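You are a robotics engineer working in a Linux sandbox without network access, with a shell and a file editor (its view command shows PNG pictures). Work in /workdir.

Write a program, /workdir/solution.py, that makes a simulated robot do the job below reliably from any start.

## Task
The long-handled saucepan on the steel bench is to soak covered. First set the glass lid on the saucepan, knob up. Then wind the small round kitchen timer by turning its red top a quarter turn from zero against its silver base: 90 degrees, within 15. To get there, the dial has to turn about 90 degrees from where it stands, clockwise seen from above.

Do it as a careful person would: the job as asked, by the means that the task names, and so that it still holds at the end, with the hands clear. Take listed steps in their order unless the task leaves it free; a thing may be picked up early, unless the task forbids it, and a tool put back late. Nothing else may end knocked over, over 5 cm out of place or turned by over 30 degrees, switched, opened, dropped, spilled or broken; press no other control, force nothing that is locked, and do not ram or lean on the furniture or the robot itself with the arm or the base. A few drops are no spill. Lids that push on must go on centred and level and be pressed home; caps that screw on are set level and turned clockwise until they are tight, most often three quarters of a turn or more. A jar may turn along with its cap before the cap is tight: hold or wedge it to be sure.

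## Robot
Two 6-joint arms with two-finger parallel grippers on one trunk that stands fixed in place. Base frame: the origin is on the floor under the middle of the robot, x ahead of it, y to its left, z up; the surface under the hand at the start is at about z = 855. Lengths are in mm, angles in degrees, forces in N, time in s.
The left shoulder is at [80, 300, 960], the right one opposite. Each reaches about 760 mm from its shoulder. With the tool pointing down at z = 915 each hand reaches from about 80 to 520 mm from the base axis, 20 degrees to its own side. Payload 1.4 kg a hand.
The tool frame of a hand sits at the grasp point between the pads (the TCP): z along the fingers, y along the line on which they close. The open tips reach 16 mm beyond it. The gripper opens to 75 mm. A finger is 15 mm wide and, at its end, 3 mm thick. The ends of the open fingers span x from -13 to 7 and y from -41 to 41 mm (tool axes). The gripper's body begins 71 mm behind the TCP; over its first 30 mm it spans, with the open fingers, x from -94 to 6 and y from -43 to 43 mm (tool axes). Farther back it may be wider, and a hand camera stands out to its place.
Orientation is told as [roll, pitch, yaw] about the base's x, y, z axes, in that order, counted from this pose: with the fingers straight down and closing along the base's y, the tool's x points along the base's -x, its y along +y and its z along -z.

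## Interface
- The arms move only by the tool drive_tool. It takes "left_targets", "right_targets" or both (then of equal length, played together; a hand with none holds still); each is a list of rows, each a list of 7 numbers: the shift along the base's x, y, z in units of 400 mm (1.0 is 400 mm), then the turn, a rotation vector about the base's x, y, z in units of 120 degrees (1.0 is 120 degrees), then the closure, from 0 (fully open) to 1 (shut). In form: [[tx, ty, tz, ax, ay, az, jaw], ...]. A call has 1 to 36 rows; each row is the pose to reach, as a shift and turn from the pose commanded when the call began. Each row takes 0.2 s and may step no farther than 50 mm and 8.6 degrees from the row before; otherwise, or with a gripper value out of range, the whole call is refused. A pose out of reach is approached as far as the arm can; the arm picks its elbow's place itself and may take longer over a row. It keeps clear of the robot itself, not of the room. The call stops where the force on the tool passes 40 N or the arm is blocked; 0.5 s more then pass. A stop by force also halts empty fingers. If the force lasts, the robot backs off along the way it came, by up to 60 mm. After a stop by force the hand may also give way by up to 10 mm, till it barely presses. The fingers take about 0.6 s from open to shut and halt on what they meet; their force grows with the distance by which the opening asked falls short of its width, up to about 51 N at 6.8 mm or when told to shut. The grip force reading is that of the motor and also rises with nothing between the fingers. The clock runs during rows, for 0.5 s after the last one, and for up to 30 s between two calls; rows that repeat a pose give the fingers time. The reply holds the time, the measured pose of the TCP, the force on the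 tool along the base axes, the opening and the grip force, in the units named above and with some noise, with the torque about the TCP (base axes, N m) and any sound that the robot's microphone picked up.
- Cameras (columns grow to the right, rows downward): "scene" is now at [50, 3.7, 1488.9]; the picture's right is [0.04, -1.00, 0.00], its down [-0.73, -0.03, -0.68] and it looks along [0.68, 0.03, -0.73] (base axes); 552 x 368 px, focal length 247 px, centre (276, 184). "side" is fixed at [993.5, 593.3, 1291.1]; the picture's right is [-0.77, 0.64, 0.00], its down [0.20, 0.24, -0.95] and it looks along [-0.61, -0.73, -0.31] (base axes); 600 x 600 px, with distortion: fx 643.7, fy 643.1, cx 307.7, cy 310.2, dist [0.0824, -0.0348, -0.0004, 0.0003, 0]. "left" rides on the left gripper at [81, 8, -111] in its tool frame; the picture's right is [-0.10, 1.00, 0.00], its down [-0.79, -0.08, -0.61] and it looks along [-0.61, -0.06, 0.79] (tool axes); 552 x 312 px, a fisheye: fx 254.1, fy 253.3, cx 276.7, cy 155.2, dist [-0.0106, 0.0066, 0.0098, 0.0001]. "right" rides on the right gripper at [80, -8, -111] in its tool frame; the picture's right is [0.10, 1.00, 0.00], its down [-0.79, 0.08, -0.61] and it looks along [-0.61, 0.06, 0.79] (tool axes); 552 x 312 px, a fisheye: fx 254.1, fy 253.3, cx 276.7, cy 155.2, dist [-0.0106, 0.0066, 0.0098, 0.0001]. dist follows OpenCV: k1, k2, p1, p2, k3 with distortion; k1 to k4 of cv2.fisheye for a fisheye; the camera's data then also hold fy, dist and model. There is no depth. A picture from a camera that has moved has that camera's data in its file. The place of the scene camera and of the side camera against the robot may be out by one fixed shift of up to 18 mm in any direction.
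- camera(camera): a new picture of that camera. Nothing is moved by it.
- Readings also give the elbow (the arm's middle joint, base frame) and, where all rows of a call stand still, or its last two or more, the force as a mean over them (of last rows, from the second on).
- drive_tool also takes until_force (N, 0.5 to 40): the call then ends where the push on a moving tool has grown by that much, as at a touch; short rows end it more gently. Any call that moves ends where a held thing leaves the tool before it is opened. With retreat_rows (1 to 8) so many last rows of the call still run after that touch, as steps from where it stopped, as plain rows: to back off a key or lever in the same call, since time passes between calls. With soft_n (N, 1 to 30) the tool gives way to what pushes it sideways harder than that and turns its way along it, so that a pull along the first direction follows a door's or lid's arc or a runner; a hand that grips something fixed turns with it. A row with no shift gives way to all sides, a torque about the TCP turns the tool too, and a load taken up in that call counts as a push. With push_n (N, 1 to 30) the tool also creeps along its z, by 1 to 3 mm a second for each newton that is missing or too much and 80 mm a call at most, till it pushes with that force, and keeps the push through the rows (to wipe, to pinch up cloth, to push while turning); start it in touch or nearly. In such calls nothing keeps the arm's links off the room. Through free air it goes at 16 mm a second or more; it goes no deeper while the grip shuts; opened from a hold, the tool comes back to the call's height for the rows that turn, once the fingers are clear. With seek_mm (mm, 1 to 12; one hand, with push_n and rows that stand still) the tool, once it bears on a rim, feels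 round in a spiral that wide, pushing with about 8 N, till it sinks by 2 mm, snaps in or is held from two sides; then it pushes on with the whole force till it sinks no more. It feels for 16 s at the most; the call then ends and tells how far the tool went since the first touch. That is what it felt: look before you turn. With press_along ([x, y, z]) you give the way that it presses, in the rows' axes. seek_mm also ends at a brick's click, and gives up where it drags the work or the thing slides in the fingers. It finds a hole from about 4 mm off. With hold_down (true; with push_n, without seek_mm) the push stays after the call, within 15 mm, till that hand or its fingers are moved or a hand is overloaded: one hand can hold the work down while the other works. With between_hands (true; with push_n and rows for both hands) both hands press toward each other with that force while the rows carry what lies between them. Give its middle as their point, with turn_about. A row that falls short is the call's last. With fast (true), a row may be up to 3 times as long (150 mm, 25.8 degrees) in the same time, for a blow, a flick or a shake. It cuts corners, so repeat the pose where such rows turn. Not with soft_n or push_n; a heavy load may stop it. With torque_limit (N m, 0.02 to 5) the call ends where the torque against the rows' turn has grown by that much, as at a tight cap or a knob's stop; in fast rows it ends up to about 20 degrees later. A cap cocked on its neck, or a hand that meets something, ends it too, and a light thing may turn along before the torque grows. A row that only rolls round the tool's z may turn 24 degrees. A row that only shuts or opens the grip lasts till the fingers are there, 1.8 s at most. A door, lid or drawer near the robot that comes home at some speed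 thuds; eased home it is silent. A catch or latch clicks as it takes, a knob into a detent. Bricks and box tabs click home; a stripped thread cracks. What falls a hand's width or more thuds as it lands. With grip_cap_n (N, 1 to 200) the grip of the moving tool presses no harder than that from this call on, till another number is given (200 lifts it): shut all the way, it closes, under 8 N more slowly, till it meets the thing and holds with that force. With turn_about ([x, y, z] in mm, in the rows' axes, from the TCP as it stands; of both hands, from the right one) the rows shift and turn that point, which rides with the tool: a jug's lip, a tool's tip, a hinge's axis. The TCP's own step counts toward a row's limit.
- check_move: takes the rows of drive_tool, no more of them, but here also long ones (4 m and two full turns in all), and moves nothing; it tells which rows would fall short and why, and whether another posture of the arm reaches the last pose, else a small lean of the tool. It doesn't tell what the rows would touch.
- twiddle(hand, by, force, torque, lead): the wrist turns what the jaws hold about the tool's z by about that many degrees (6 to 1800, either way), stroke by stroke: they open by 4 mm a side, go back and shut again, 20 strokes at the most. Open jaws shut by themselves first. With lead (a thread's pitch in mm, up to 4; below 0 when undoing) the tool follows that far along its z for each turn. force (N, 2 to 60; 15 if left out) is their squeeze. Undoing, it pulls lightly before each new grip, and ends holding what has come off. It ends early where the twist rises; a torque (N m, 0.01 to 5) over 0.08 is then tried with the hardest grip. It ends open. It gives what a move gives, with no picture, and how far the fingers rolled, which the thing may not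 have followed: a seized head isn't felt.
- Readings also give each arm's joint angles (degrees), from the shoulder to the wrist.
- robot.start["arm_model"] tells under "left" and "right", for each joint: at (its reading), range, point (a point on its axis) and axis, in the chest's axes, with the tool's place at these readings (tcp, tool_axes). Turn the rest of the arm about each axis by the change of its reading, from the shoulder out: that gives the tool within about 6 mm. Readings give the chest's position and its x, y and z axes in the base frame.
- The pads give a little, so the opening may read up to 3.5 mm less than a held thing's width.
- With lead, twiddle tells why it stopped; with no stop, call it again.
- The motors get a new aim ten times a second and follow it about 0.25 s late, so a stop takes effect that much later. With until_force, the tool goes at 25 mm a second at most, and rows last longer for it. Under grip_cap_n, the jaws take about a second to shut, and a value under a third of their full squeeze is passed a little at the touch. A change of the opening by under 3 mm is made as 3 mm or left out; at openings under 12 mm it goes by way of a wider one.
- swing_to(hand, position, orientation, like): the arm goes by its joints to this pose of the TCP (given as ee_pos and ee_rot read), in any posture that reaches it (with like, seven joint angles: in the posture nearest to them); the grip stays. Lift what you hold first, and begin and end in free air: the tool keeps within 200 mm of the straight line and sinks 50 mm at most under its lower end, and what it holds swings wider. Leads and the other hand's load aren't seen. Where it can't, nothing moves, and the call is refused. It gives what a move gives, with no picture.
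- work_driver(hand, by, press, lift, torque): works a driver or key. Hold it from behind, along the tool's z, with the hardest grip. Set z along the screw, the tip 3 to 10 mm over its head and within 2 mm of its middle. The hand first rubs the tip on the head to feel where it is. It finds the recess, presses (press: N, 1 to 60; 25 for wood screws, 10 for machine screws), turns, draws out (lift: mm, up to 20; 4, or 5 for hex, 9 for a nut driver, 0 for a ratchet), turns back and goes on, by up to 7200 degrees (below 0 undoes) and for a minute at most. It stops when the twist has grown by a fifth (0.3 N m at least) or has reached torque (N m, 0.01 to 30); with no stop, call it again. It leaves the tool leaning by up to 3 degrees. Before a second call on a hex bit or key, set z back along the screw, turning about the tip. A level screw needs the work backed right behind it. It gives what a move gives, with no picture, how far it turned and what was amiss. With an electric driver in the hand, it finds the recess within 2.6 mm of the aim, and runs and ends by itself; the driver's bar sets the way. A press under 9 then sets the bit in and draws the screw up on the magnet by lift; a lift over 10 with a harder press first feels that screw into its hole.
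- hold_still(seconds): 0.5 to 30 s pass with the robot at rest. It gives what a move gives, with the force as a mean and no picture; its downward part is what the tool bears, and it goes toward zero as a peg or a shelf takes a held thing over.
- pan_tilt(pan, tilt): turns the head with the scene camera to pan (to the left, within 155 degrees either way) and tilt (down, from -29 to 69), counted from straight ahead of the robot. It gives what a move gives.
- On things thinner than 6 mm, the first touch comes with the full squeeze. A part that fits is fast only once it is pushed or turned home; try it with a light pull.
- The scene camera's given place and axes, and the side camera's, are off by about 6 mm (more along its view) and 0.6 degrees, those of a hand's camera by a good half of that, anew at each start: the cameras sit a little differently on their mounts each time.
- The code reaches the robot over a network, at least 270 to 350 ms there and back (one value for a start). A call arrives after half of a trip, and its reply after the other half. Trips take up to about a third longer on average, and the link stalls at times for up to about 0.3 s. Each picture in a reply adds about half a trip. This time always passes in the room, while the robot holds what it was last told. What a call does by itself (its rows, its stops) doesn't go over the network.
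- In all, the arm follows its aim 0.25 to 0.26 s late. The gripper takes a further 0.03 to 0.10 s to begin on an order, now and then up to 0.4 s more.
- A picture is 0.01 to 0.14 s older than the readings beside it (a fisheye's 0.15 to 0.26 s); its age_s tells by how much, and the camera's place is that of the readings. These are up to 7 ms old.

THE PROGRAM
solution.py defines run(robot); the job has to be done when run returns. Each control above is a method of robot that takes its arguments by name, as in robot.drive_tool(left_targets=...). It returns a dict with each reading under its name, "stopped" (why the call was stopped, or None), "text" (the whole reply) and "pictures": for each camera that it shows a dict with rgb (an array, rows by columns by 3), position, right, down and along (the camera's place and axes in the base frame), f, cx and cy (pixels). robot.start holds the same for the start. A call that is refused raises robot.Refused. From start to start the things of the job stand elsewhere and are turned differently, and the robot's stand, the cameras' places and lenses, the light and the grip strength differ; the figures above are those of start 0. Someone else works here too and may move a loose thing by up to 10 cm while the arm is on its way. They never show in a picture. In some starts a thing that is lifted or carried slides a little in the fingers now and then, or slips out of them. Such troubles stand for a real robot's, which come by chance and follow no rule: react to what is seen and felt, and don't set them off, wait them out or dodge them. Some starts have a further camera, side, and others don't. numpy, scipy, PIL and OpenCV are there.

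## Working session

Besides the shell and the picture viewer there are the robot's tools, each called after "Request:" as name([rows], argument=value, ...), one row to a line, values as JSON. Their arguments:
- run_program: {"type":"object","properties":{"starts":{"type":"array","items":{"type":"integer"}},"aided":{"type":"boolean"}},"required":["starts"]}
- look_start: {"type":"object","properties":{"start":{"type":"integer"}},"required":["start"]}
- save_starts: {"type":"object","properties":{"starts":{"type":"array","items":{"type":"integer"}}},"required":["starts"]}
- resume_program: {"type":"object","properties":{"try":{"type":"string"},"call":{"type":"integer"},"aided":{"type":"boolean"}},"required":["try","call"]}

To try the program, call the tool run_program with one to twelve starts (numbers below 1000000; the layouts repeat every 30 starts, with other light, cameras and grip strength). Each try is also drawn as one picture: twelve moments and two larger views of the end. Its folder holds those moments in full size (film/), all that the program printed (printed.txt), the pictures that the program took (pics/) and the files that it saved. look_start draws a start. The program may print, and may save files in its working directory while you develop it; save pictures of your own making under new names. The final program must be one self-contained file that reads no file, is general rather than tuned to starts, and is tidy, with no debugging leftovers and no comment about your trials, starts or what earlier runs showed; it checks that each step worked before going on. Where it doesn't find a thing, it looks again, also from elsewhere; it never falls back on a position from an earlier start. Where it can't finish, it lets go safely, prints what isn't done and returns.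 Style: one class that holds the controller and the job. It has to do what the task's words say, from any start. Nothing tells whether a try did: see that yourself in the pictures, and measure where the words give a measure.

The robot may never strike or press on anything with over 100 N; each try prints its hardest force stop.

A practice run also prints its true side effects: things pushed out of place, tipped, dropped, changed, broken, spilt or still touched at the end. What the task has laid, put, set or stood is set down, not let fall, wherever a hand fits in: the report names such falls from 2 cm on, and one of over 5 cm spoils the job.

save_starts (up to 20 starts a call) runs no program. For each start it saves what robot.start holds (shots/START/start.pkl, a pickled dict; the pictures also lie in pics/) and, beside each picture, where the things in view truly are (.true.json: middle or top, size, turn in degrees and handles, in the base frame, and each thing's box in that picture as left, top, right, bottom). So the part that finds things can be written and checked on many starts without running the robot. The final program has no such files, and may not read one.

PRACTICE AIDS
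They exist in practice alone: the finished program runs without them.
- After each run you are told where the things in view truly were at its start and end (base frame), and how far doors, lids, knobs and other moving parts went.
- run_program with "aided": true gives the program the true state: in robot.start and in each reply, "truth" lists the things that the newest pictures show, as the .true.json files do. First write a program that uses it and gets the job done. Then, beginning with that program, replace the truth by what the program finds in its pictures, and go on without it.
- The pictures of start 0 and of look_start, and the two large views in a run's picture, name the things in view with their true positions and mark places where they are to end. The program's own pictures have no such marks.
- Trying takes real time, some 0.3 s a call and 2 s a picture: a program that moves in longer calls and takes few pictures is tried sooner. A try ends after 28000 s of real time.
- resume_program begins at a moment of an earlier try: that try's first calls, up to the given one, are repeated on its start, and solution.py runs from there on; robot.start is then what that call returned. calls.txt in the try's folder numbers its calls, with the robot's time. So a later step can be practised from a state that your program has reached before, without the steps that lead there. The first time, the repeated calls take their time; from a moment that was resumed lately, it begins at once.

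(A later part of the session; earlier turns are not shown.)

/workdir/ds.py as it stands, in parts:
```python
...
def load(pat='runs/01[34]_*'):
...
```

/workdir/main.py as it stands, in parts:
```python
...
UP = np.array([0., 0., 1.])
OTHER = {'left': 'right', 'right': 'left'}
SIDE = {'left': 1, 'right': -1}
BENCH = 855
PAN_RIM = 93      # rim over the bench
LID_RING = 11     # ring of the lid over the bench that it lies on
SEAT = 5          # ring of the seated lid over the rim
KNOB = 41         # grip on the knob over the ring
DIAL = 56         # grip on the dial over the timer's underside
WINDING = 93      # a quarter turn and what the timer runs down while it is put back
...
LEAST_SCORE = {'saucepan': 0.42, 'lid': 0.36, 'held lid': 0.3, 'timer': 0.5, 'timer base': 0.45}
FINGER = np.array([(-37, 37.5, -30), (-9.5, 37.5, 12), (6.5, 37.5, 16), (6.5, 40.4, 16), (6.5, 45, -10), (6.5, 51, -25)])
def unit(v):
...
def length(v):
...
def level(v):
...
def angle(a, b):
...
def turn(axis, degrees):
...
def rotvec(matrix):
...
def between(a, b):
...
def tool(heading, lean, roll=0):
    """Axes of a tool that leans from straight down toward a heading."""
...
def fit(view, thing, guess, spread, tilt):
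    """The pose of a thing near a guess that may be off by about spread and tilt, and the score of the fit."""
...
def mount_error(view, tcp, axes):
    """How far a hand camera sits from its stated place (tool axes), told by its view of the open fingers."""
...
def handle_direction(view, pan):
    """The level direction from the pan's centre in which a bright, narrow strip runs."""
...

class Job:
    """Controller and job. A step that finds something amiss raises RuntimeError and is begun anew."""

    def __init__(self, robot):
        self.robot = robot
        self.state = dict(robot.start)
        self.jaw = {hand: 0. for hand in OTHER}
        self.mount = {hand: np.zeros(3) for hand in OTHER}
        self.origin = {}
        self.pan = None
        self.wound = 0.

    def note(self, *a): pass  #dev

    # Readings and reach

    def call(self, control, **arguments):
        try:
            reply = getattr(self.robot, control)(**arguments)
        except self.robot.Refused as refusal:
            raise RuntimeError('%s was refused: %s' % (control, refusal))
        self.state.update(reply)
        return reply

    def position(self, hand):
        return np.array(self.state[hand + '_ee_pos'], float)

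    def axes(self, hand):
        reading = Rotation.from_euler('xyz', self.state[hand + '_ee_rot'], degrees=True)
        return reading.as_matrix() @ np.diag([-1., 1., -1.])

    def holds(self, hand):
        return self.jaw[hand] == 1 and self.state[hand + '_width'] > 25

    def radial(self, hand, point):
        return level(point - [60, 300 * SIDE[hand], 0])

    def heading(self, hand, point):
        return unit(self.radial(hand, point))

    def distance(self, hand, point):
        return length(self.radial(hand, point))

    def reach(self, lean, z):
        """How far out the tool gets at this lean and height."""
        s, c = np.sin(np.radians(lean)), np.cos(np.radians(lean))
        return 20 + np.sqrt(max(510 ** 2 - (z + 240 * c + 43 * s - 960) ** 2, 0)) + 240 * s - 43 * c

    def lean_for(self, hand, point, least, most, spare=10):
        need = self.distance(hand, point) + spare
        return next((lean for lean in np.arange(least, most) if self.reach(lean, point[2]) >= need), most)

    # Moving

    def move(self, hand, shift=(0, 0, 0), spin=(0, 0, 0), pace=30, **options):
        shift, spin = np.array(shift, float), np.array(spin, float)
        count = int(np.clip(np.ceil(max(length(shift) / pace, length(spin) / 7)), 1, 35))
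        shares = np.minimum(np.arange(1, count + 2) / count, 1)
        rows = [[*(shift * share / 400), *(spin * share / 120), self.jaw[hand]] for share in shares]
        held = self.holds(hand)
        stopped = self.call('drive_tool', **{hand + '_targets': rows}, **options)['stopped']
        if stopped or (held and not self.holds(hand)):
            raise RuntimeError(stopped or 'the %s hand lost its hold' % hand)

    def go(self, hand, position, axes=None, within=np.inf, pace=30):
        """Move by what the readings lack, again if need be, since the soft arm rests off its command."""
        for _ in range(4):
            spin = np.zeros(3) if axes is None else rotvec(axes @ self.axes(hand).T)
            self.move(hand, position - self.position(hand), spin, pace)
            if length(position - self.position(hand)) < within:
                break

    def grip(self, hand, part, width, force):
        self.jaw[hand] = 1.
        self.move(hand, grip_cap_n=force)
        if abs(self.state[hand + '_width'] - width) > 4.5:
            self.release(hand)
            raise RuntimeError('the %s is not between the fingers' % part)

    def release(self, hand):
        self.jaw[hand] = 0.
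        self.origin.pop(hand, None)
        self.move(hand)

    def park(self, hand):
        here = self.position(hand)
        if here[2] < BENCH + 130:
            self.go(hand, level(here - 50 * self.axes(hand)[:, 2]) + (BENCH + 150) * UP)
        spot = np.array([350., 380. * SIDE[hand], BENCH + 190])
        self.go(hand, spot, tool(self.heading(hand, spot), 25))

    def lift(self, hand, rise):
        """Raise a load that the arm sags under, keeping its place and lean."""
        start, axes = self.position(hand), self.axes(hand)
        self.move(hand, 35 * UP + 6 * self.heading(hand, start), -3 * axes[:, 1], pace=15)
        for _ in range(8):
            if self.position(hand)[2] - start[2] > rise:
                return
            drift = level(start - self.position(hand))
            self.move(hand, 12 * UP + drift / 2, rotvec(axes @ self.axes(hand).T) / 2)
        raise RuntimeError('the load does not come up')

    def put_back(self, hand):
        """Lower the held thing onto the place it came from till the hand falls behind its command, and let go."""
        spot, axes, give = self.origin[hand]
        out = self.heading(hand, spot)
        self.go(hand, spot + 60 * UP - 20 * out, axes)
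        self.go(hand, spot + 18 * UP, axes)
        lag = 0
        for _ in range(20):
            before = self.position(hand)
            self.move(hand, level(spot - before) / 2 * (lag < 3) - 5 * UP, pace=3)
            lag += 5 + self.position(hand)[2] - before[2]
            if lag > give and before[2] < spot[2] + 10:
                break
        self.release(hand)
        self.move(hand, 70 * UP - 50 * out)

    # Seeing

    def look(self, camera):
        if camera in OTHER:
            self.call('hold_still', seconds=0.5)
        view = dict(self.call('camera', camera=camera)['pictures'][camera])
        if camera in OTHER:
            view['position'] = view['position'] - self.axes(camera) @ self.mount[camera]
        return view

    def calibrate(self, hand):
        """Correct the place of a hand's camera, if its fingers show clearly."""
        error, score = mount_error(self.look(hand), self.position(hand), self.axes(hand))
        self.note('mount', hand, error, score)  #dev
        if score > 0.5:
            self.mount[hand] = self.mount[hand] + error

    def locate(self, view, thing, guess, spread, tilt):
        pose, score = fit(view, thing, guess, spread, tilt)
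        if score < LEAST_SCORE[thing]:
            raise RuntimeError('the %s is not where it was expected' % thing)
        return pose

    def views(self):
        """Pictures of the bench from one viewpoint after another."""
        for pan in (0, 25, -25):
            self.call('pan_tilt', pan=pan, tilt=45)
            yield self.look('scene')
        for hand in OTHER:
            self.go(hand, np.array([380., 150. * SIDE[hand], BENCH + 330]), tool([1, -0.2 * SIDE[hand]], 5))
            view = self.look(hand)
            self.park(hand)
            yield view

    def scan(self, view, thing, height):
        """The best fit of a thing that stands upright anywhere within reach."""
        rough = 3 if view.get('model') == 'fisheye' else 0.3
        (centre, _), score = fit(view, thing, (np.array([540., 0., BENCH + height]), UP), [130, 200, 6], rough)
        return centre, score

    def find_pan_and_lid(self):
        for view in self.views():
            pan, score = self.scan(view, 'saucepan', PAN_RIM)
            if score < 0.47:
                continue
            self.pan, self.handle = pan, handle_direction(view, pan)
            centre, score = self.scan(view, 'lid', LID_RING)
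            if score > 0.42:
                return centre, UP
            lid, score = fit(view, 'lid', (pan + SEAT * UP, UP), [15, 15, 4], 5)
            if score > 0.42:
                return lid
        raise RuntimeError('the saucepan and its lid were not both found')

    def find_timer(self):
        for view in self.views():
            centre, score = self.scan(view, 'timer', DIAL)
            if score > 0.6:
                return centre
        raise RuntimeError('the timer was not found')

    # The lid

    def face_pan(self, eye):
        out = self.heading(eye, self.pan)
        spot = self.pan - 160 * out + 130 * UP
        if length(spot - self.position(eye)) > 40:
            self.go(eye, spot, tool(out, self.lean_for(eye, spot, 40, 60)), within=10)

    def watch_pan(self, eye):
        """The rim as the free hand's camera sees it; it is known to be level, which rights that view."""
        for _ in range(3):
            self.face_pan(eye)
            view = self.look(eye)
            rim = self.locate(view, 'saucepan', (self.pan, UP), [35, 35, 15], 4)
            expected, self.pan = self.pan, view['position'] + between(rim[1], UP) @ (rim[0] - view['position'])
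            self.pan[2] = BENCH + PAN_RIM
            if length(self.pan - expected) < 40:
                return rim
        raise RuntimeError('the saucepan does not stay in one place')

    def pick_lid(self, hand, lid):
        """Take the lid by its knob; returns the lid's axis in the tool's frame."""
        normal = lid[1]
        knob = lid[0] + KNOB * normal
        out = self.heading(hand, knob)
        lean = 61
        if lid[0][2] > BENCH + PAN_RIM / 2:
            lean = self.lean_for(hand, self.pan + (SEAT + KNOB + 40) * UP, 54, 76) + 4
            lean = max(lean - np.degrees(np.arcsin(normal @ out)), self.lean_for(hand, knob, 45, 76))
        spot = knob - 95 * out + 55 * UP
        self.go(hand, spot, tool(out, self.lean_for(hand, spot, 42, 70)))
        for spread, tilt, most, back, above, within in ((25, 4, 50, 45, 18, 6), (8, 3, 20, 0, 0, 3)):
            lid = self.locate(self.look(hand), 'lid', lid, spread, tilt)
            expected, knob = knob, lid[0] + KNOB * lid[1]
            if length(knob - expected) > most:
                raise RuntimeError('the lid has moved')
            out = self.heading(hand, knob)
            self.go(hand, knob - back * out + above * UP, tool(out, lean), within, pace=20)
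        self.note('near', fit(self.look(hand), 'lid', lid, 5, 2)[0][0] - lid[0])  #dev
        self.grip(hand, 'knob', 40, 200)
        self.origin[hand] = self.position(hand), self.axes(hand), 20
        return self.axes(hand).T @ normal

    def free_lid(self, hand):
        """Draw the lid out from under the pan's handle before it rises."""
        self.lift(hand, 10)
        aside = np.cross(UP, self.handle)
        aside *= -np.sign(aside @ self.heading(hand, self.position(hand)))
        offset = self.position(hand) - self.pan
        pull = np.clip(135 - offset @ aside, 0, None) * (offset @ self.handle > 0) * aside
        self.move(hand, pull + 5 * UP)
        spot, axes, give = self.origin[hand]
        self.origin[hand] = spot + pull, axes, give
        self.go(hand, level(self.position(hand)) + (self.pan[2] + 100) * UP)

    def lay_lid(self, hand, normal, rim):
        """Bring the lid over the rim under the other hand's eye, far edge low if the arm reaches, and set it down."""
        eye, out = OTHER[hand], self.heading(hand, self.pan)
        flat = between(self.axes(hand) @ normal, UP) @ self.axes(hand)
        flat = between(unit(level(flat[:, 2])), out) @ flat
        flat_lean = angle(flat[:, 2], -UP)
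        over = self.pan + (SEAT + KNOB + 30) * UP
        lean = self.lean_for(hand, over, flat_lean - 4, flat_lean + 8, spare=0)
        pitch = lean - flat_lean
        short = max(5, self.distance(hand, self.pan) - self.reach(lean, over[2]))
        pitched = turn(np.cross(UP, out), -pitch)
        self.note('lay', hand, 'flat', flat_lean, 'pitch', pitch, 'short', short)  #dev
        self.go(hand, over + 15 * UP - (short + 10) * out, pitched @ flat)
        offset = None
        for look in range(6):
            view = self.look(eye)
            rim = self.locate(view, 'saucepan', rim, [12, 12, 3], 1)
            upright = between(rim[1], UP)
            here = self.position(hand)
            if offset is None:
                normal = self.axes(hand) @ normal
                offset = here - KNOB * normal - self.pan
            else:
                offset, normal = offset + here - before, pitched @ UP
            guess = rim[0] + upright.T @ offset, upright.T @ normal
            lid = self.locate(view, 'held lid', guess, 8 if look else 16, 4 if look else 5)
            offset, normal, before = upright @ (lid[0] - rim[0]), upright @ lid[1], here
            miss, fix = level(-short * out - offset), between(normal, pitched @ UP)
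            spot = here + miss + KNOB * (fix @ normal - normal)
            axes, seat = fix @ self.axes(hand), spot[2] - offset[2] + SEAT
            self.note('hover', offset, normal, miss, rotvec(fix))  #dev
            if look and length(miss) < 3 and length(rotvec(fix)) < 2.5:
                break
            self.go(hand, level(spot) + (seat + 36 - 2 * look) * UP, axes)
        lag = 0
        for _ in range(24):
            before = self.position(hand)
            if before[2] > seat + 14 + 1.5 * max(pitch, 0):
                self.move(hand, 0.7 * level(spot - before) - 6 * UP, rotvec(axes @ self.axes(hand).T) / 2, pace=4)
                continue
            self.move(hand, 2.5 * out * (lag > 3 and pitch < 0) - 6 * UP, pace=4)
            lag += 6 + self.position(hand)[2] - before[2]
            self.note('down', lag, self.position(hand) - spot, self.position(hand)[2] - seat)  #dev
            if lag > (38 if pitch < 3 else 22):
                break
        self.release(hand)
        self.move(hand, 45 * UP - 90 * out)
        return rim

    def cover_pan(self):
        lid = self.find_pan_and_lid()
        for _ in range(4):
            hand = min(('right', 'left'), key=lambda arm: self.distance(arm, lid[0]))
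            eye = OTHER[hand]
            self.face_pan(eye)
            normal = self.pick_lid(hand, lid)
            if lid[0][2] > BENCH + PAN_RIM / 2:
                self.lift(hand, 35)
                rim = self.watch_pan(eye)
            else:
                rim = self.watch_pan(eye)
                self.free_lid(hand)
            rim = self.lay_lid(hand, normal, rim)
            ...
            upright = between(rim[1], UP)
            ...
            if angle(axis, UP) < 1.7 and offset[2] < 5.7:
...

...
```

```bash
cd /workdir; python - <<'EOF'
s=open('main.py').read()
a=s.index("class Job:")
s=s[:a]+'''class Job:
    """Controller and job. A step that finds something amiss raises RuntimeError and is begun anew."""

    def __init__(self, robot):
        self.robot = robot
        self.state = dict(robot.start)
        self.jaw = {hand: 0. for hand in OTHER}
        self.mount = {hand: np.zeros(3) for hand in OTHER}
        self.load = {hand: None for hand in OTHER}
        self.pan = self.handle = None
        self.lid_origin = None
        self.timer_home = self.timer_axes = self.timer_axis = None
        self.wound = 0.

    def note(self, *a): pass  #dev

    # Readings and reach

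    def call(self, control, **arguments):
        try:
            reply = getattr(self.robot, control)(**arguments)
        except self.robot.Refused as refusal:
            raise RuntimeError('%s was refused: %s' % (control, refusal))
        self.state.update(reply)
        return reply

    def position(self, hand):
        return np.array(self.state[hand + '_ee_pos'], float)

    def axes(self, hand):
        reading = Rotation.from_euler('xyz', self.state[hand + '_ee_rot'], degrees=True)
        return reading.as_matrix() @ np.diag([-1., 1., -1.])

    def held(self, hand):
        """The part that is still between the fingers of a hand, if any."""
        return self.load[hand] if self.state[hand + '_width'] > 25 else None

    def radial(self, hand, point):
        return level(point - [60, 300 * SIDE[hand], 0])

    def heading(self, hand, point):
        return unit(self.radial(hand, point))

    def distance(self, hand, point):
        return length(self.radial(hand, point))

    def reach(self, lean, z):
        """How far out the tool gets at this lean and height."""
        s, c = np.sin(np.radians(lean)), np.cos(np.radians(lean))
        return 20 + np.sqrt(max(510 ** 2 - (z + 240 * c + 43 * s - 960) ** 2, 0)) + 240 * s - 43 * c

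    def lean_for(self, hand, point, least, most, spare=10):
        need = self.distance(hand, point) + spare
        return next((lean for lean in np.arange(least, most) if self.reach(lean, point[2]) >= need), most)

    # Moving

    def move(self, hand, shift=(0, 0, 0), spin=(0, 0, 0), pace=30, **options):
        """Shift and turn a hand; returns whether the arm could reach that far."""
        shift, spin = np.array(shift, float), np.array(spin, float)
        count = int(np.clip(np.ceil(max(length(shift) / pace, length(spin) / 7)), 1, 35))
        shares = np.minimum(np.arange(1, count + 2) / count, 1)
        rows = [[*(shift * share / 400), *(spin * share / 120), self.jaw[hand]] for share in shares]
        reply = self.call('drive_tool', **{hand + '_targets': rows}, **options)
        part = self.load[hand]
        if part and (not self.held(hand) or 'left the tool' in str(reply['stopped'])):
            self.load[hand] = None
            raise RuntimeError('the %s slipped out of the %s hand' % (part, hand))
        if reply['stopped']:
            raise RuntimeError(reply['stopped'])
        return 'out of reach' not in reply['text']

    def go(self, hand, position, axes=None, within=np.inf, pace=30):
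        """Move by what the readings lack, again if need be, since the soft arm rests off its command."""
        for _ in range(4):
            spin = np.zeros(3) if axes is None else rotvec(axes @ self.axes(hand).T)
            reached = self.move(hand, position - self.position(hand), spin, pace)
            if length(position - self.position(hand)) < within:
                break
        return reached

    def grip(self, hand, part, width, force):
        self.jaw[hand] = 1.
        self.move(hand, grip_cap_n=force)
        if abs(self.state[hand + '_width'] - width) > 4.5:
            raise RuntimeError('the %s is not between the fingers' % part)
        self.load[hand] = part

    def release(self, hand):
        self.jaw[hand], self.load[hand] = 0., None
        self.move(hand)

    def park(self, hand):
        here, spot = self.position(hand), np.array([350., 380. * SIDE[hand], BENCH + 190])
        if here[2] < BENCH + 130:
            self.go(hand, level(here - 50 * self.axes(hand)[:, 2]) + (BENCH + 150) * UP)
        if length(here - spot) > 30:
            self.go(hand, spot, tool(self.heading(hand, spot), 25))

    def lift(self, hand, rise):
        """Raise a load that the arm sags under, keeping its place and lean."""
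        start, axes = self.position(hand), self.axes(hand)
        self.move(hand, 35 * UP + 6 * self.heading(hand, start), -3 * axes[:, 1], pace=15)
        for _ in range(8):
            if self.position(hand)[2] - start[2] > rise:
                return
            drift = level(start - self.position(hand))
            self.move(hand, 12 * UP + drift / 2, rotvec(axes @ self.axes(hand).T) / 2)
        raise RuntimeError('the load does not come up')

    def set_down(self, hand, spot, axes, give):
        """Lower the load onto a spot till the hand falls behind its command by give, and let go."""
        self.go(hand, spot + 18 * UP, axes)
        lag = 0
        for _ in range(20):
            before = self.position(hand)
            self.move(hand, level(spot - before) / 2 * (lag < 3) - 5 * UP, pace=3)
            lag += 5 + self.position(hand)[2] - before[2]
            if lag > give + 25 or (lag > give and before[2] < spot[2] + 8):
                break
        self.release(hand)
        self.move(hand, 70 * UP - 30 * unit(level(axes[:, 2])) - 25 * self.heading(hand, spot))

    # Seeing

    def look(self, camera):
        if camera in OTHER:
            self.call('hold_still', seconds=0.5)
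        view = dict(self.call('camera', camera=camera)['pictures'][camera])
        if camera in OTHER:
            view['position'] = view['position'] - self.axes(camera) @ self.mount[camera]
        return view

    def calibrate(self, hand):
        """Correct the place of a hand's camera, if its fingers show clearly."""
        error, score = mount_error(self.look(hand), self.position(hand), self.axes(hand))
        self.note('mount', hand, error, score)  #dev
        if score > 0.5:
            self.mount[hand] = self.mount[hand] + error

    def locate(self, view, thing, guess, spread, tilt):
        pose, score = fit(view, thing, guess, spread, tilt)
        if score < LEAST_SCORE[thing]:
            raise RuntimeError('the %s is not where it was expected' % thing)
        return pose

    def views(self):
        """Pictures of the bench from one viewpoint after another."""
        for pan in (0, 25, -25):
            self.call('pan_tilt', pan=pan, tilt=45)
            yield self.look('scene')
        for hand in OTHER:
            self.go(hand, np.array([380., 150. * SIDE[hand], BENCH + 330]), tool([1, -0.2 * SIDE[hand]], 5))
            view = self.look(hand)
            self.park(hand)
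            yield view

    def scan(self, view, thing, height):
        """The best fit of a thing that stands upright anywhere within reach."""
        rough = 3 if view.get('model') == 'fisheye' else 0.3
        (centre, _), score = fit(view, thing, (np.array([540., 0., BENCH + height]), UP), [130, 200, 6], rough)
        return centre, score

    def find_pan_and_lid(self):
        for view in self.views():
            pan, score = self.scan(view, 'saucepan', PAN_RIM)
            if score < 0.47:
                continue
            self.pan, self.handle = pan, handle_direction(view, pan)
            centre, score = self.scan(view, 'lid', LID_RING)
            if score > 0.42:
                return centre, UP
            lid, score = fit(view, 'lid', (pan + SEAT * UP, UP), [15, 15, 4], 5)
            if score > 0.42:
                return lid
        raise RuntimeError('the saucepan and its lid were not both found')

    def find_timer(self):
        for view in self.views():
            centre, score = self.scan(view, 'timer', DIAL)
            if score > 0.6:
                return centre
        raise RuntimeError('the timer was not found')

    # The lid

    def face_pan(self, eye):
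        out = self.heading(eye, self.pan)
        spot = self.pan - 160 * out + 130 * UP
        if length(spot - self.position(eye)) > 40:
            self.go(eye, spot, tool(out, self.lean_for(eye, spot, 40, 60)), within=10)

    def watch_pan(self, eye):
        """The rim as the free hand's camera sees it; it is known to be level, which rights that view."""
        for _ in range(3):
            self.face_pan(eye)
            view = self.look(eye)
            rim = self.locate(view, 'saucepan', (self.pan, UP), [35, 35, 15], 4)
            expected, self.pan = self.pan, view['position'] + between(rim[1], UP) @ (rim[0] - view['position'])
            self.pan[2] = BENCH + PAN_RIM
            if length(self.pan - expected) < 40:
                return rim
        raise RuntimeError('the saucepan does not stay in one place')

    def over_rim(self, view, rim, thing, guess, spread):
        """The pose of the lid against the rim's centre, in level axes."""
        upright = between(rim[1], UP)
        centre, axis = self.locate(view, thing, (rim[0] + guess[0] @ upright, guess[1] @ upright), spread, 4)
        return upright @ (centre - rim[0]), upright @ axis

    def pick_lid(self, hand, lid):
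        """Take the lid by its knob; returns the tool's axes in which it would hang level."""
        normal = lid[1]
        knob = lid[0] + KNOB * normal
        out = self.heading(hand, knob)
        lean = 61
        if lid[0][2] > BENCH + PAN_RIM / 2:
            lean = self.lean_for(hand, self.pan + (SEAT + KNOB + 40) * UP, 54, 76) + 4
            lean = max(lean - np.degrees(np.arcsin(normal @ out)), self.lean_for(hand, knob, 45, 76))
        spot = knob - 95 * out + 55 * UP
        self.go(hand, spot, tool(out, self.lean_for(hand, spot, 42, 70)))
        for spread, tilt, most, back, above, within in ((25, 4, 50, 45, 18, 6), (8, 3, 20, 0, 0, 4), (4, 2, 12, 0, 0, 3)):
            lid = self.locate(self.look(hand), 'lid', lid, spread, tilt)
            expected, knob = knob, lid[0] + KNOB * lid[1]
            if length(knob - expected) > most:
                raise RuntimeError('the lid has moved')
            out = self.heading(hand, knob)
            self.go(hand, knob - back * out + above * UP, tool(out, lean), within, pace=20)
        self.grip(hand, 'knob', 40, 200)
        self.lid_origin = self.position(hand), self.axes(hand)
        return between(normal, UP) @ self.axes(hand)

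    def free_lid(self, hand):
        """Draw the lid out from under the pan's handle before it rises."""
        spot, axes = self.lid_origin
        aside = np.cross(UP, self.handle)
        aside *= -np.sign(aside @ self.heading(hand, spot))
        offset = spot - self.pan
        pull = max(135 - offset @ aside, 0) * (offset @ self.handle > 0) * aside
        self.lift(hand, 10)
        self.move(hand, pull + 5 * UP)
        self.lid_origin = spot + pull, axes
        self.go(hand, level(self.position(hand)) + (self.pan[2] + 100) * UP)

    def hover_lid(self, hand, flat, rim):
        """Steer the lid over the rim by the other hand's camera, with its far edge low if the arm reaches."""
        out = self.heading(hand, self.pan)
        flat = between(unit(level(flat[:, 2])), out) @ flat
        flat_lean = angle(flat[:, 2], -UP)
        over = self.pan + (SEAT + KNOB + 30) * UP
        lean = self.lean_for(hand, over, flat_lean - 4, flat_lean + 8, spare=0)
        pitch = lean - flat_lean
        short = max(5, self.distance(hand, self.pan) - self.reach(lean, over[2]))
        pitched = turn(np.cross(UP, out), -pitch)
        self.note('lay', hand, 'flat', flat_lean, 'pitch', pitch, 'short', short)  #dev
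        self.go(hand, over + 15 * UP - (short + 10) * out, pitched @ flat)
        hang, spread, reached = -KNOB * pitched[:, 2] - self.pan, 16, True
        for look in range(5):
            view, here = self.look(OTHER[hand]), self.position(hand)
            rim = self.locate(view, 'saucepan', rim, [12, 12, 3], 1)
            offset, normal = self.over_rim(view, rim, 'held lid', (here + hang, pitched[:, 2]), spread)
            hang, spread = offset - here, 10
            if not reached:
                short = max(short, 2 - offset @ out)
            miss, fix = level(-short * out - offset), between(normal, pitched[:, 2])
            spot = here + miss + KNOB * (fix @ normal - normal) + (SEAT - offset[2]) * UP
            axes = fix @ self.axes(hand)
            self.note('hover', offset, normal, miss, rotvec(fix), reached)  #dev
            if look and length(miss) < 3 and length(rotvec(fix)) < 2.5:
                break
            reached = self.go(hand, spot + (36 - 3 * look) * UP, axes)
        return spot, axes, pitch, rim

    def lay_lid(self, hand, flat, rim):
        """Lower the lid till the rim bears it, tucking a low far edge in; returns where it then lies."""
        eye, out = OTHER[hand], self.heading(hand, self.pan)
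        spot, axes, pitch, rim = self.hover_lid(hand, flat, rim)
        lag = 0
        for _ in range(26):
            before = self.position(hand)
            if before[2] > spot[2] + 14 + 1.5 * max(pitch, 0):
                self.move(hand, 0.7 * level(spot - before) - 6 * UP, rotvec(axes @ self.axes(hand).T) / 2, pace=4)
                continue
            self.move(hand, 2.5 * out * (lag > 3 and pitch < 0) - 6 * UP, pace=4)
            lag += 6 + min(self.position(hand)[2] - before[2], 3)
            self.note('down', lag, self.position(hand) - spot)  #dev
            if lag > (38 if pitch < 3 else 22):
                break
        else:
            raise RuntimeError('the lid does not come to rest on the rim')
        self.release(hand)
        self.move(hand, 45 * UP - 90 * out)
        return self.over_rim(self.look(eye), rim, 'lid', (6 * UP, UP), [12, 12, 4])

    def cover_pan(self):
        lid = self.find_pan_and_lid()
        for _ in range(4):
            hand = min(('right', 'left'), key=lambda arm: self.distance(arm, lid[0]))
            self.face_pan(OTHER[hand])
            flat = self.pick_lid(hand, lid)
            if lid[0][2] > BENCH + PAN_RIM / 2:
                self.lift(hand, 35)
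                rim = self.watch_pan(OTHER[hand])
            else:
                rim = self.watch_pan(OTHER[hand])
                self.free_lid(hand)
            offset, axis = self.lay_lid(hand, flat, rim)
            self.note('LAID', offset, angle(axis, UP))  #dev
            if angle(axis, UP) < 1.7 and offset[2] < 5.7:
                return
            lid = self.pan + offset, axis
        raise RuntimeError('the lid does not sit level')

    def return_lid(self, hand):
        spot, axes = self.lid_origin
        self.go(hand, level(spot) + max(self.position(hand)[2], spot[2] + 18) * UP, axes)
        self.set_down(hand, spot, axes, give=20)

    def confirm_lid(self):
        if self.find_pan_and_lid()[0][2] < BENCH + PAN_RIM / 2:
            self.cover_pan()

    # The timer

    def take_dial(self, timer, axes):
        """Close in on the dial, and grip it with the fingertips just short of the base."""
        for spread, tilt, most, above, within in ((25, 4, 50, 32, 4), (8, 3, 20, 9, 3), (5, 2, 12, 0, 2)):
            expected, timer = timer[0], self.locate(self.look('left'), 'timer', timer, spread, tilt)
            centre, top = timer
            if length(centre - expected) > most:
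                raise RuntimeError('the timer has moved')
            out = np.cross(axes[:, 1], top)
            tips = centre + (above - 18.5) * top - (1 + above / 3) * out
            self.go('left', tips - axes @ FINGER[2] * 1, axes, within, pace=15)
        self.grip('left', 'dial', 61, 40)
        self.timer_axis = self.axes('left').T @ top
        return timer

    def see_held_timer(self):
        guess = self.position('left'), self.axes('left') @ self.timer_axis
        centre, top = self.locate(self.look('left'), 'timer', guess, 6, 5)
        self.timer_axis = self.axes('left').T @ top
        self.note('in hand', self.axes('left').T @ (centre - self.position('left')), self.timer_axis)  #dev
        return centre, top

    def pick_timer(self, dial):
        """The hand comes in turned to the left, so that it can later set the base down facing as it did."""
        radial = self.heading('left', dial)
        out = turn(UP, 45) @ radial
        self.timer_axes = tool(out, self.lean_for('left', dial + 15 * UP, 25, 50, spare=40))
        self.go('left', dial + 85 * UP - 40 * out - 30 * radial, self.timer_axes)
        timer = self.take_dial((dial, UP), self.timer_axes)
        self.timer_home = self.timer_home or timer
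        self.move('left', 40 * UP, pace=15)

    def carry_timer(self, goal, axes):
        """Take the upright timer round the pan, low over the bench."""
        a, b = level(self.position('left') - self.pan), level(goal - self.pan)
        middle = level(self.pan) + unit(unit(a) + unit(b)) * (length(a) + length(b)) / 2 + goal[2] * UP
        spin = rotvec(axes @ self.axes('left').T)
        self.go('left', middle, turn(unit(spin), length(spin) / 2) @ self.axes('left'), pace=20)
        self.go('left', goal, axes, pace=20)

    def station(self):
        """Where the hands meet in front of the pan, the place under it where the timer is upright, and its axes."""
        spot = np.array([max(self.pan[0] - 195, 385), 80, BENCH + 145 + np.clip(560 - self.pan[0], 0, 70)])
        low = level(spot) + (BENCH + DIAL + 40) * UP if length(level(spot - self.pan)) > 160 else spot + 20 * UP
        return spot, low, between(unit(level(self.timer_axes[:, 2])), [1, 0, 0]) @ self.timer_axes

    def take_base(self):
        """Turn the timer on its side in mid-air and grip its base from below with the right hand."""
        spot, low, upright = self.station()
        self.carry_timer(low, upright)
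        self.go('left', spot + 15 * UP, turn(UP, -8) @ turn([1, 0, 0], -90) @ upright)
        self.go('left', spot)
        centre, top = self.see_held_timer()
        base = centre - DIAL * top, -top
        self.go('right', base[0] - 110 * top, between(unit(level(top)), top) @ tool(top, 90, -46))
        for spread, tilt, gap, within in ((15, 5, 45, 4), (6, 3, 22, 2.5), (4, 2, -9, 2.5)):
            base = self.locate(self.look('right'), 'timer base', base, spread, tilt)
            facing = between(self.axes('right')[:, 2], -base[1]) @ self.axes('right')
            self.go('right', base[0] + gap * base[1], facing, within, pace=15)
        self.note('in', self.axes('right').T @ (fit(self.look('right'), 'timer base', base, 4, 2)[0][0] - self.position('right')))  #dev
        self.grip('right', 'base', 61, 40)

    def twist(self):
        """Turn the base against the dial, counting the roll between the two hands."""
        first = self.axes('left').T @ self.axes('right')
        already, axes = self.wound, self.timer_axes
        for _ in range(4):
            if not self.held('left'):
                raise RuntimeError('the dial slipped out of the left hand')
            if abs(self.wound - WINDING) < 2.5:
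                break
            self.move('right', spin=(WINDING - self.wound) * self.axes('right')[:, 2])
            roll = rotvec(first.T @ self.axes('left').T @ self.axes('right'))[2]
            self.wound, self.timer_axes = already + roll, turn(UP, -roll) @ axes
            self.note('wound', self.wound)  #dev

    def leave_base(self):
        if not self.held('left'):
            self.release('left')
            top = self.axes('left') @ self.timer_axis
            self.take_dial((self.position('left'), top), self.axes('left'))
        self.release('right')
        self.move('right', -110 * self.axes('right')[:, 2])

    def return_timer(self):
        """Stand the timer where it was first taken from, however it now sits in the fingers."""
        home, upright = self.timer_home
        if angle(self.axes('left') @ self.timer_axis, UP) > 30:
            self.go('left', *self.station()[1:])
        self.carry_timer(home + 40 * UP, self.timer_axes)
        centre, top = self.see_held_timer()
        spot = home + self.position('left') - centre
        self.set_down('left', spot, between(top, upright) @ self.axes('left'), give=3.5)

    def wind_timer(self):
        self.pick_timer(self.find_timer())
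        if abs(self.wound - WINDING) > 8:
            self.take_base()
            self.twist()
            self.leave_base()
        self.return_timer()
        self.locate(self.look('left'), 'timer', self.timer_home, 12, 3)
        if abs(self.wound - WINDING) > 8:
            raise RuntimeError('the dial has turned by %.0f degrees' % self.wound)

    # The job

    def clear(self, hand):
        """Put down whatever a hand holds and bring it out of the way."""
        if self.held(hand) == 'knob':
            self.return_lid(hand)
        elif self.held(hand) == 'base':
            self.leave_base()
        elif self.held(hand) == 'dial':
            self.return_timer()
        elif self.jaw[hand]:
            self.release(hand)
        if self.axes(hand)[2, 2] > -0.2 and self.held(OTHER[hand]):
            self.move(hand, -60 * self.axes(hand)[:, 2])
        self.park(hand)

    def succeeds(self, tries, step, *arguments):
        for _ in range(tries):
            try:
                step(*arguments)
                return True
            except RuntimeError as trouble:
                print('Setback:', trouble)
                self.note('SETBACK', trouble)  #dev
            finally:
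                if step != self.clear:
                    for hand in ('right', 'left'):
                        self.succeeds(3, self.clear, hand)
        return False

    def run(self):
        for hand in OTHER:
            self.calibrate(hand)
        for hand in OTHER:
            self.succeeds(3, self.clear, hand)
        if not self.succeeds(12, self.cover_pan):
            print('Not done: the lid is not seated on the saucepan, and the timer is not wound.')
        elif not self.succeeds(12, self.wind_timer):
            print('Not done: the lid is on, but the timer is not wound and back in its place.')
        elif not self.succeeds(2, self.confirm_lid):
            print('Not done: the timer is wound, but the lid can no longer be seen on the saucepan.')
        else:
            print('Done: the lid is on and the timer is wound.')


def run(robot):
    Job(robot).run()
'''
s=s.replace("tips - axes @ FINGER[2] * 1","tips - axes @ [6.5, 0, 16]")
open('main.py','w').write(s)
EOF
python - <<'EOF'
import sys; sys.path.insert(0,'/workdir')
from main import *
a=tool([1,0],25); print(np.cross(a[:,1],UP), a@[6.5,0,16])
EOF
cat main.py dev.py > solution.py; python -c "import solution"
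```

```text
[1. 0. 0.] [  0.87089157   0.         -17.24794329]
```

Request:
run_program(starts=[11,6,20,14,15,3], aided=true)

```text
start 11: the program ran to its end; ended at 245 s after 154 calls; force stops 0; side effects: none; picture: runs/017_start11/film.png
truly, at the start (base frame, mm): saucepan lid middle [620.0, -120.0, 884.0], turned -90.0 degrees; saucepan middle [680.0, 17.0, 904.0], turned -90.0 degrees; dial middle [542.0, 325.0, 903.0], turned to 0.0 degrees (shut 0.0, open 355.0); kitchen timer middle [542.0, 325.0, 872.0], turned -32.0 degrees; cutlery drawer middle [614.0, -375.0, 680.0], slid to 0.0 (shut 0.0, open 400.0); utensil drawer middle [619.0, 95.0, 704.0], slid to 0.0 (shut 0.0, open 400.0); carrot end middle [835.0, 325.0, 863.0], turned -10.0 degrees; steam pan middle [810.0, -460.0, 905.0], turned -90.0 degrees
truly, at the end (base frame, mm): saucepan lid middle [692.0, 98.0, 971.0], turned -74.0 degrees; saucepan middle [689.0, 14.0, 904.0], turned -91.0 degrees; dial middle [540.0, 324.0, 903.0], turned to 90.1 degrees (shut 0.0, open 355.0); kitchen timer middle [540.0, 324.0, 872.0], turned -31.0 degrees; cutlery drawer middle [614.0, -375.0, 680.0], slid to 0.0 (shut 0.0, open 400.0)
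truly, parts that move: dial turns from 0 (shut) to 355 (open) degrees: 0 at the start, 0 to 91.9 on the way, 90.1 at the end; cutlery drawer slides from 0 (shut) to 400 (open) mm: 0 at the start, 0 to 0 on the way, 0 at the end; utensil drawer slides from 0 (shut) to 400 (open) mm: 0 at the start, 0 to 0 on the way, 0 at the end; towel drawer slides from 0 (shut) to 400 (open) mm: 0 at the start, 0 to 0 on the way, 0 at the end; sanitiser pump slides from 0 (shut) to 20 (open) mm: -0 at the start, -0 to -0 on the way, -0 at the end; dish soap pump slides from 0 (shut) to 20 (open) mm: -0 at the start, -0 to -0 on the way, -0 at the end
Done: the lid is on and the timer is wound.

start 6: the program ran to its end; ended at 179 s after 108 calls; force stops 0; side effects: none; picture: runs/017_start6/film.png
truly, at the start (base frame, mm): saucepan lid middle [570.0, -220.0, 884.0], turned -90.0 degrees; saucepan middle [630.0, -83.0, 904.0], turned -90.0 degrees; dial middle [576.0, 145.0, 903.0], turned to 0.0 degrees (shut 0.0, open 355.0); kitchen timer middle [576.0, 145.0, 872.0], turned 59.0 degrees; cutlery drawer middle [564.0, -475.0, 680.0], slid to 0.0 (shut 0.0, open 400.0); sponge middle [670.0, 530.0, 871.0]; utensil drawer middle [569.0, -5.0, 704.0], slid to 0.0 (shut 0.0, open 400.0); carrot end middle [785.0, 225.0, 863.0], turned -10.0 degrees; scouring pad middle [800.0, -240.0, 860.0], turned -90.0 degrees; carrot end middle [825.0, 210.0, 863.0], turned -90.0 degrees; steam pan middle [760.0, -560.0, 905.0], turned -90.0 degrees
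truly, at the end (base frame, mm): saucepan lid middle [642.0, 6.0, 970.0], turned -72.0 degrees; saucepan middle [638.0, -77.0, 904.0], turned -92.0 degrees; dial middle [572.0, 145.0, 903.0], turned to 88.2 degrees (shut 0.0, open 355.0); kitchen timer middle [572.0, 145.0, 872.0], turned 58.0 degrees; sponge middle [670.0, 530.0, 871.0]; cutlery drawer middle [564.0, -475.0, 680.0], slid to 0.0 (shut 0.0, open 400.0)
truly, parts that move: dial turns from 0 (shut) to 355 (open) degrees: 0 at the start, 0 to 90 on the way, 88.2 at the end; cutlery drawer slides from 0 (shut) to 400 (open) mm: 0 at the start, 0 to 0 on the way, 0 at the end; utensil drawer slides from 0 (shut) to 400 (open) mm: 0 at the start, 0 to 0 on the way, 0 at the end; towel drawer slides from 0 (shut) to 400 (open) mm: 0 at the start, 0 to 0 on the way, 0 at the end; sanitiser pump slides from 0 (shut) to 20 (open) mm: -0 at the start, -0 to -0 on the way, -0 at the end; dish soap pump slides from 0 (shut) to 20 (open) mm: -0 at the start, -0 to -0 on the way, -0 at the end
Done: the lid is on and the timer is wound.

start 20: the program ran to its end; ended at 260 s after 169 calls; force stops 0; side effects: none; picture: runs/017_start20/film.png
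truly, at the start (base frame, mm): saucepan lid middle [570.0, -170.0, 884.0], turned -90.0 degrees; saucepan middle [630.0, -33.0, 904.0], turned -90.0 degrees; dial middle [483.0, 34.0, 903.0], turned to 0.0 degrees (shut 0.0, open 355.0); kitchen timer middle [483.0, 34.0, 872.0], turned 134.0 degrees; cutlery drawer middle [564.0, -425.0, 680.0], slid to 0.0 (shut 0.0, open 400.0); utensil drawer middle [569.0, 45.0, 704.0], slid to 0.0 (shut 0.0, open 400.0); carrot end middle [785.0, 275.0, 863.0], turned -10.0 degrees; sponge middle [670.0, 580.0, 871.0]; steam pan middle [760.0, -510.0, 905.0], turned -90.0 degrees; scouring pad middle [800.0, -190.0, 860.0], turned -90.0 degrees; carrot end middle [825.0, 260.0, 863.0], turned -90.0 degrees
truly, at the end (base frame, mm): saucepan lid middle [641.0, 46.0, 971.0], turned -82.0 degrees; saucepan middle [639.0, -36.0, 904.0], turned -91.0 degrees; dial middle [482.0, 33.0, 903.0], turned to 89.7 degrees (shut 0.0, open 355.0); kitchen timer middle [482.0, 33.0, 872.0], turned 136.0 degrees; sponge middle [670.0, 580.0, 871.0]; cutlery drawer middle [564.0, -425.0, 680.0], slid to 0.0 (shut 0.0, open 400.0)
truly, parts that move: dial turns from 0 (shut) to 355 (open) degrees: 0 at the start, 0 to 91.5 on the way, 89.7 at the end; cutlery drawer slides from 0 (shut) to 400 (open) mm: 0 at the start, 0 to 0 on the way, 0 at the end; utensil drawer slides from 0 (shut) to 400 (open) mm: 0 at the start, 0 to 0 on the way, 0 at the end; towel drawer slides from 0 (shut) to 400 (open) mm: 0 at the start, 0 to 0 on the way, 0 at the end; sanitiser pump slides from 0 (shut) to 20 (open) mm: -0 at the start, -0 to -0 on the way, -0 at the end; dish soap pump slides from 0 (shut) to 20 (open) mm: -0 at the start, -0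 to -0 on the way, -0 at the end
Setback: the lid has moved
Done: the lid is on and the timer is wound.

start 14: the program ran to its end; ended at 500 s after 273 calls; force stops 0; side effects: none; picture: runs/017_start14/film.png
truly, at the start (base frame, mm): saucepan lid middle [620.0, -170.0, 884.0], turned -90.0 degrees; saucepan middle [680.0, -33.0, 904.0], turned -90.0 degrees; dial middle [491.0, 87.0, 903.0], turned to 0.0 degrees (shut 0.0, open 355.0); kitchen timer middle [491.0, 87.0, 872.0], turned -52.0 degrees; cutlery drawer middle [614.0, -425.0, 680.0], slid to 0.0 (shut 0.0, open 400.0); utensil drawer middle [619.0, 45.0, 704.0], slid to 0.0 (shut 0.0, open 400.0); sponge middle [720.0, 580.0, 871.0]; carrot end middle [835.0, 275.0, 863.0], turned -10.0 degrees
truly, at the end (base frame, mm): saucepan lid middle [698.0, 44.0, 970.0], turned -78.0 degrees; saucepan middle [695.0, -39.0, 904.0], turned -92.0 degrees; dial middle [494.0, 90.0, 903.0], turned to 90.9 degrees (shut 0.0, open 355.0); kitchen timer middle [494.0, 90.0, 872.0], turned -52.0 degrees
truly, parts that move: dial turns from 0 (shut) to 355 (open) degrees: 0 at the start, 0 to 93.1 on the way, 90.9 at the end; cutlery drawer slides from 0 (shut) to 400 (open) mm: 0 at the start, 0 to 0 on the way, 0 at the end; utensil drawer slides from 0 (shut) to 400 (open) mm: 0 at the start, 0 to 0 on the way, 0 at the end; towel drawer slides from 0 (shut) to 400 (open) mm: 0 at the start, 0 to 0 on the way, 0 at the end; sanitiser pump slides from 0 (shut) to 20 (open) mm: -0 at the start, -0 to -0 on the way, -0 at the end; dish soap pump slides from 0 (shut) to 20 (open) mm: -0 at the start, -0 to -0 on the way, -0 at the end
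Setback: the lid is not where it was expected
Setback: the lid is not where it was expected
Setback: the lid is not where it was expected
Setback: the lid is not where it was expected
Setback: the lid is not where it was expected
Setback: the lid is not where it was expected
Setback: the lid is not where it was expected
Done: the lid is on and the timer is wound.

start 15: the program ran to its end; ended at 226 s after 136 calls; force stops 0; side effects: none; picture: runs/017_start15/film.png
truly, at the start (base frame, mm): saucepan lid middle [570.0, -170.0, 884.0], turned -90.0 degrees; saucepan middle [630.0, -33.0, 904.0], turned -90.0 degrees; dial middle [483.0, -11.0, 903.0], turned to 0.0 degrees (shut 0.0, open 355.0); cutlery drawer middle [564.0, -425.0, 680.0], slid to 0.0 (shut 0.0, open 400.0); kitchen timer middle [483.0, -11.0, 872.0], turned -178.0 degrees; utensil drawer middle [569.0, 45.0, 704.0], slid to 0.0 (shut 0.0, open 400.0); sponge middle [670.0, 580.0, 871.0]; carrot end middle [785.0, 275.0, 863.0], turned -10.0 degrees; scouring pad middle [800.0, -190.0, 860.0], turned -90.0 degrees; steam pan middle [760.0, -510.0, 905.0], turned -90.0 degrees; carrot end middle [825.0, 260.0, 863.0], turned -90.0 degrees
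truly, at the end (base frame, mm): saucepan lid middle [632.0, 50.0, 971.0], turned -73.0 degrees; saucepan middle [630.0, -33.0, 904.0], turned -90.0 degrees; dial middle [485.0, -10.0, 903.0], turned to 79.9 degrees (shut 0.0, open 355.0); sponge middle [670.0, 580.0, 871.0]; cutlery drawer middle [564.0, -425.0, 680.0], slid to 0.0 (shut 0.0, open 400.0); kitchen timer middle [485.0, -10.0, 872.0], turned 154.0 degrees
truly, parts that move: dial turns from 0 (shut) to 355 (open) degrees: 0 at the start, 0 to 82.3 on the way, 79.9 at the end; cutlery drawer slides from 0 (shut) to 400 (open) mm: 0 at the start, 0 to 0 on the way, 0 at the end; utensil drawer slides from 0 (shut) to 400 (open) mm: 0 at the start, 0 to 0 on the way, 0 at the end; towel drawer slides from 0 (shut) to 400 (open) mm: 0 at the start, 0 to 0 on the way, 0 at the end; sanitiser pump slides from 0 (shut) to 20 (open) mm: -0 at the start, -0 to -0 on the way, -0 at the end; dish soap pump slides from 0 (shut) to 20 (open) mm: -0 at the start, -0 to -0 on the way, -0 at the end
Setback: the dial slipped out of the left hand
Done: the lid is on and the timer is wound.

start 3: the program ran to its end; ended at 222 s after 136 calls; force stops 0; side effects: none; picture: runs/017_start3/film.png
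truly, at the start (base frame, mm): saucepan lid middle [520.0, -170.0, 884.0], turned -90.0 degrees; saucepan middle [580.0, -33.0, 904.0], turned -90.0 degrees; dial middle [456.0, 228.0, 903.0], turned to 0.0 degrees (shut 0.0, open 355.0); kitchen timer middle [456.0, 228.0, 872.0], turned 163.0 degrees; cutlery drawer middle [514.0, -425.0, 680.0], slid to 0.0 (shut 0.0, open 400.0); scouring pad middle [750.0, -190.0, 860.0], turned -90.0 degrees; steam pan middle [710.0, -510.0, 905.0], turned -90.0 degrees; utensil drawer middle [519.0, 45.0, 704.0], slid to 0.0 (shut 0.0, open 400.0); sponge middle [620.0, 580.0, 871.0]; carrot end middle [735.0, 275.0, 863.0], turned -10.0 degrees
truly, at the end (base frame, mm): saucepan lid middle [590.0, 55.0, 970.0], turned -68.0 degrees; saucepan middle [587.0, -28.0, 904.0], turned -91.0 degrees; dial middle [454.0, 227.0, 903.0], turned to 90.0 degrees (shut 0.0, open 355.0); kitchen timer middle [454.0, 227.0, 872.0], turned 145.0 degrees; sponge middle [620.0, 580.0, 871.0]; cutlery drawer middle [514.0, -425.0, 680.0], slid to 0.0 (shut 0.0, open 400.0); steam pan middle [710.0, -510.0, 905.0], turned -90.0 degrees; carrot end middle [735.0, 275.0, 863.0], turned -10.0 degrees
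truly, parts that move: dial turns from 0 (shut) to 355 (open) degrees: 0 at the start, 0 to 92.3 on the way, 90 at the end; cutlery drawer slides from 0 (shut) to 400 (open) mm: 0 at the start, 0 to 0 on the way, 0 at the end; utensil drawer slides from 0 (shut) to 400 (open) mm: 0 at the start, 0 to 0 on the way, 0 at the end; towel drawer slides from 0 (shut) to 400 (open) mm: 0 at the start, 0 to 0 on the way, 0 at the end; sanitiser pump slides from 0 (shut) to 20 (open) mm: -0 at the start, -0 to -0 on the way, -0 at the end; dish soap pump slides from 0 (shut) to 20 (open) mm: -0 at the start, -0 to -0 on the way, -0 at the end
Setback: the dial slipped out of the left hand
Done: the lid is on and the timer is wound.
```

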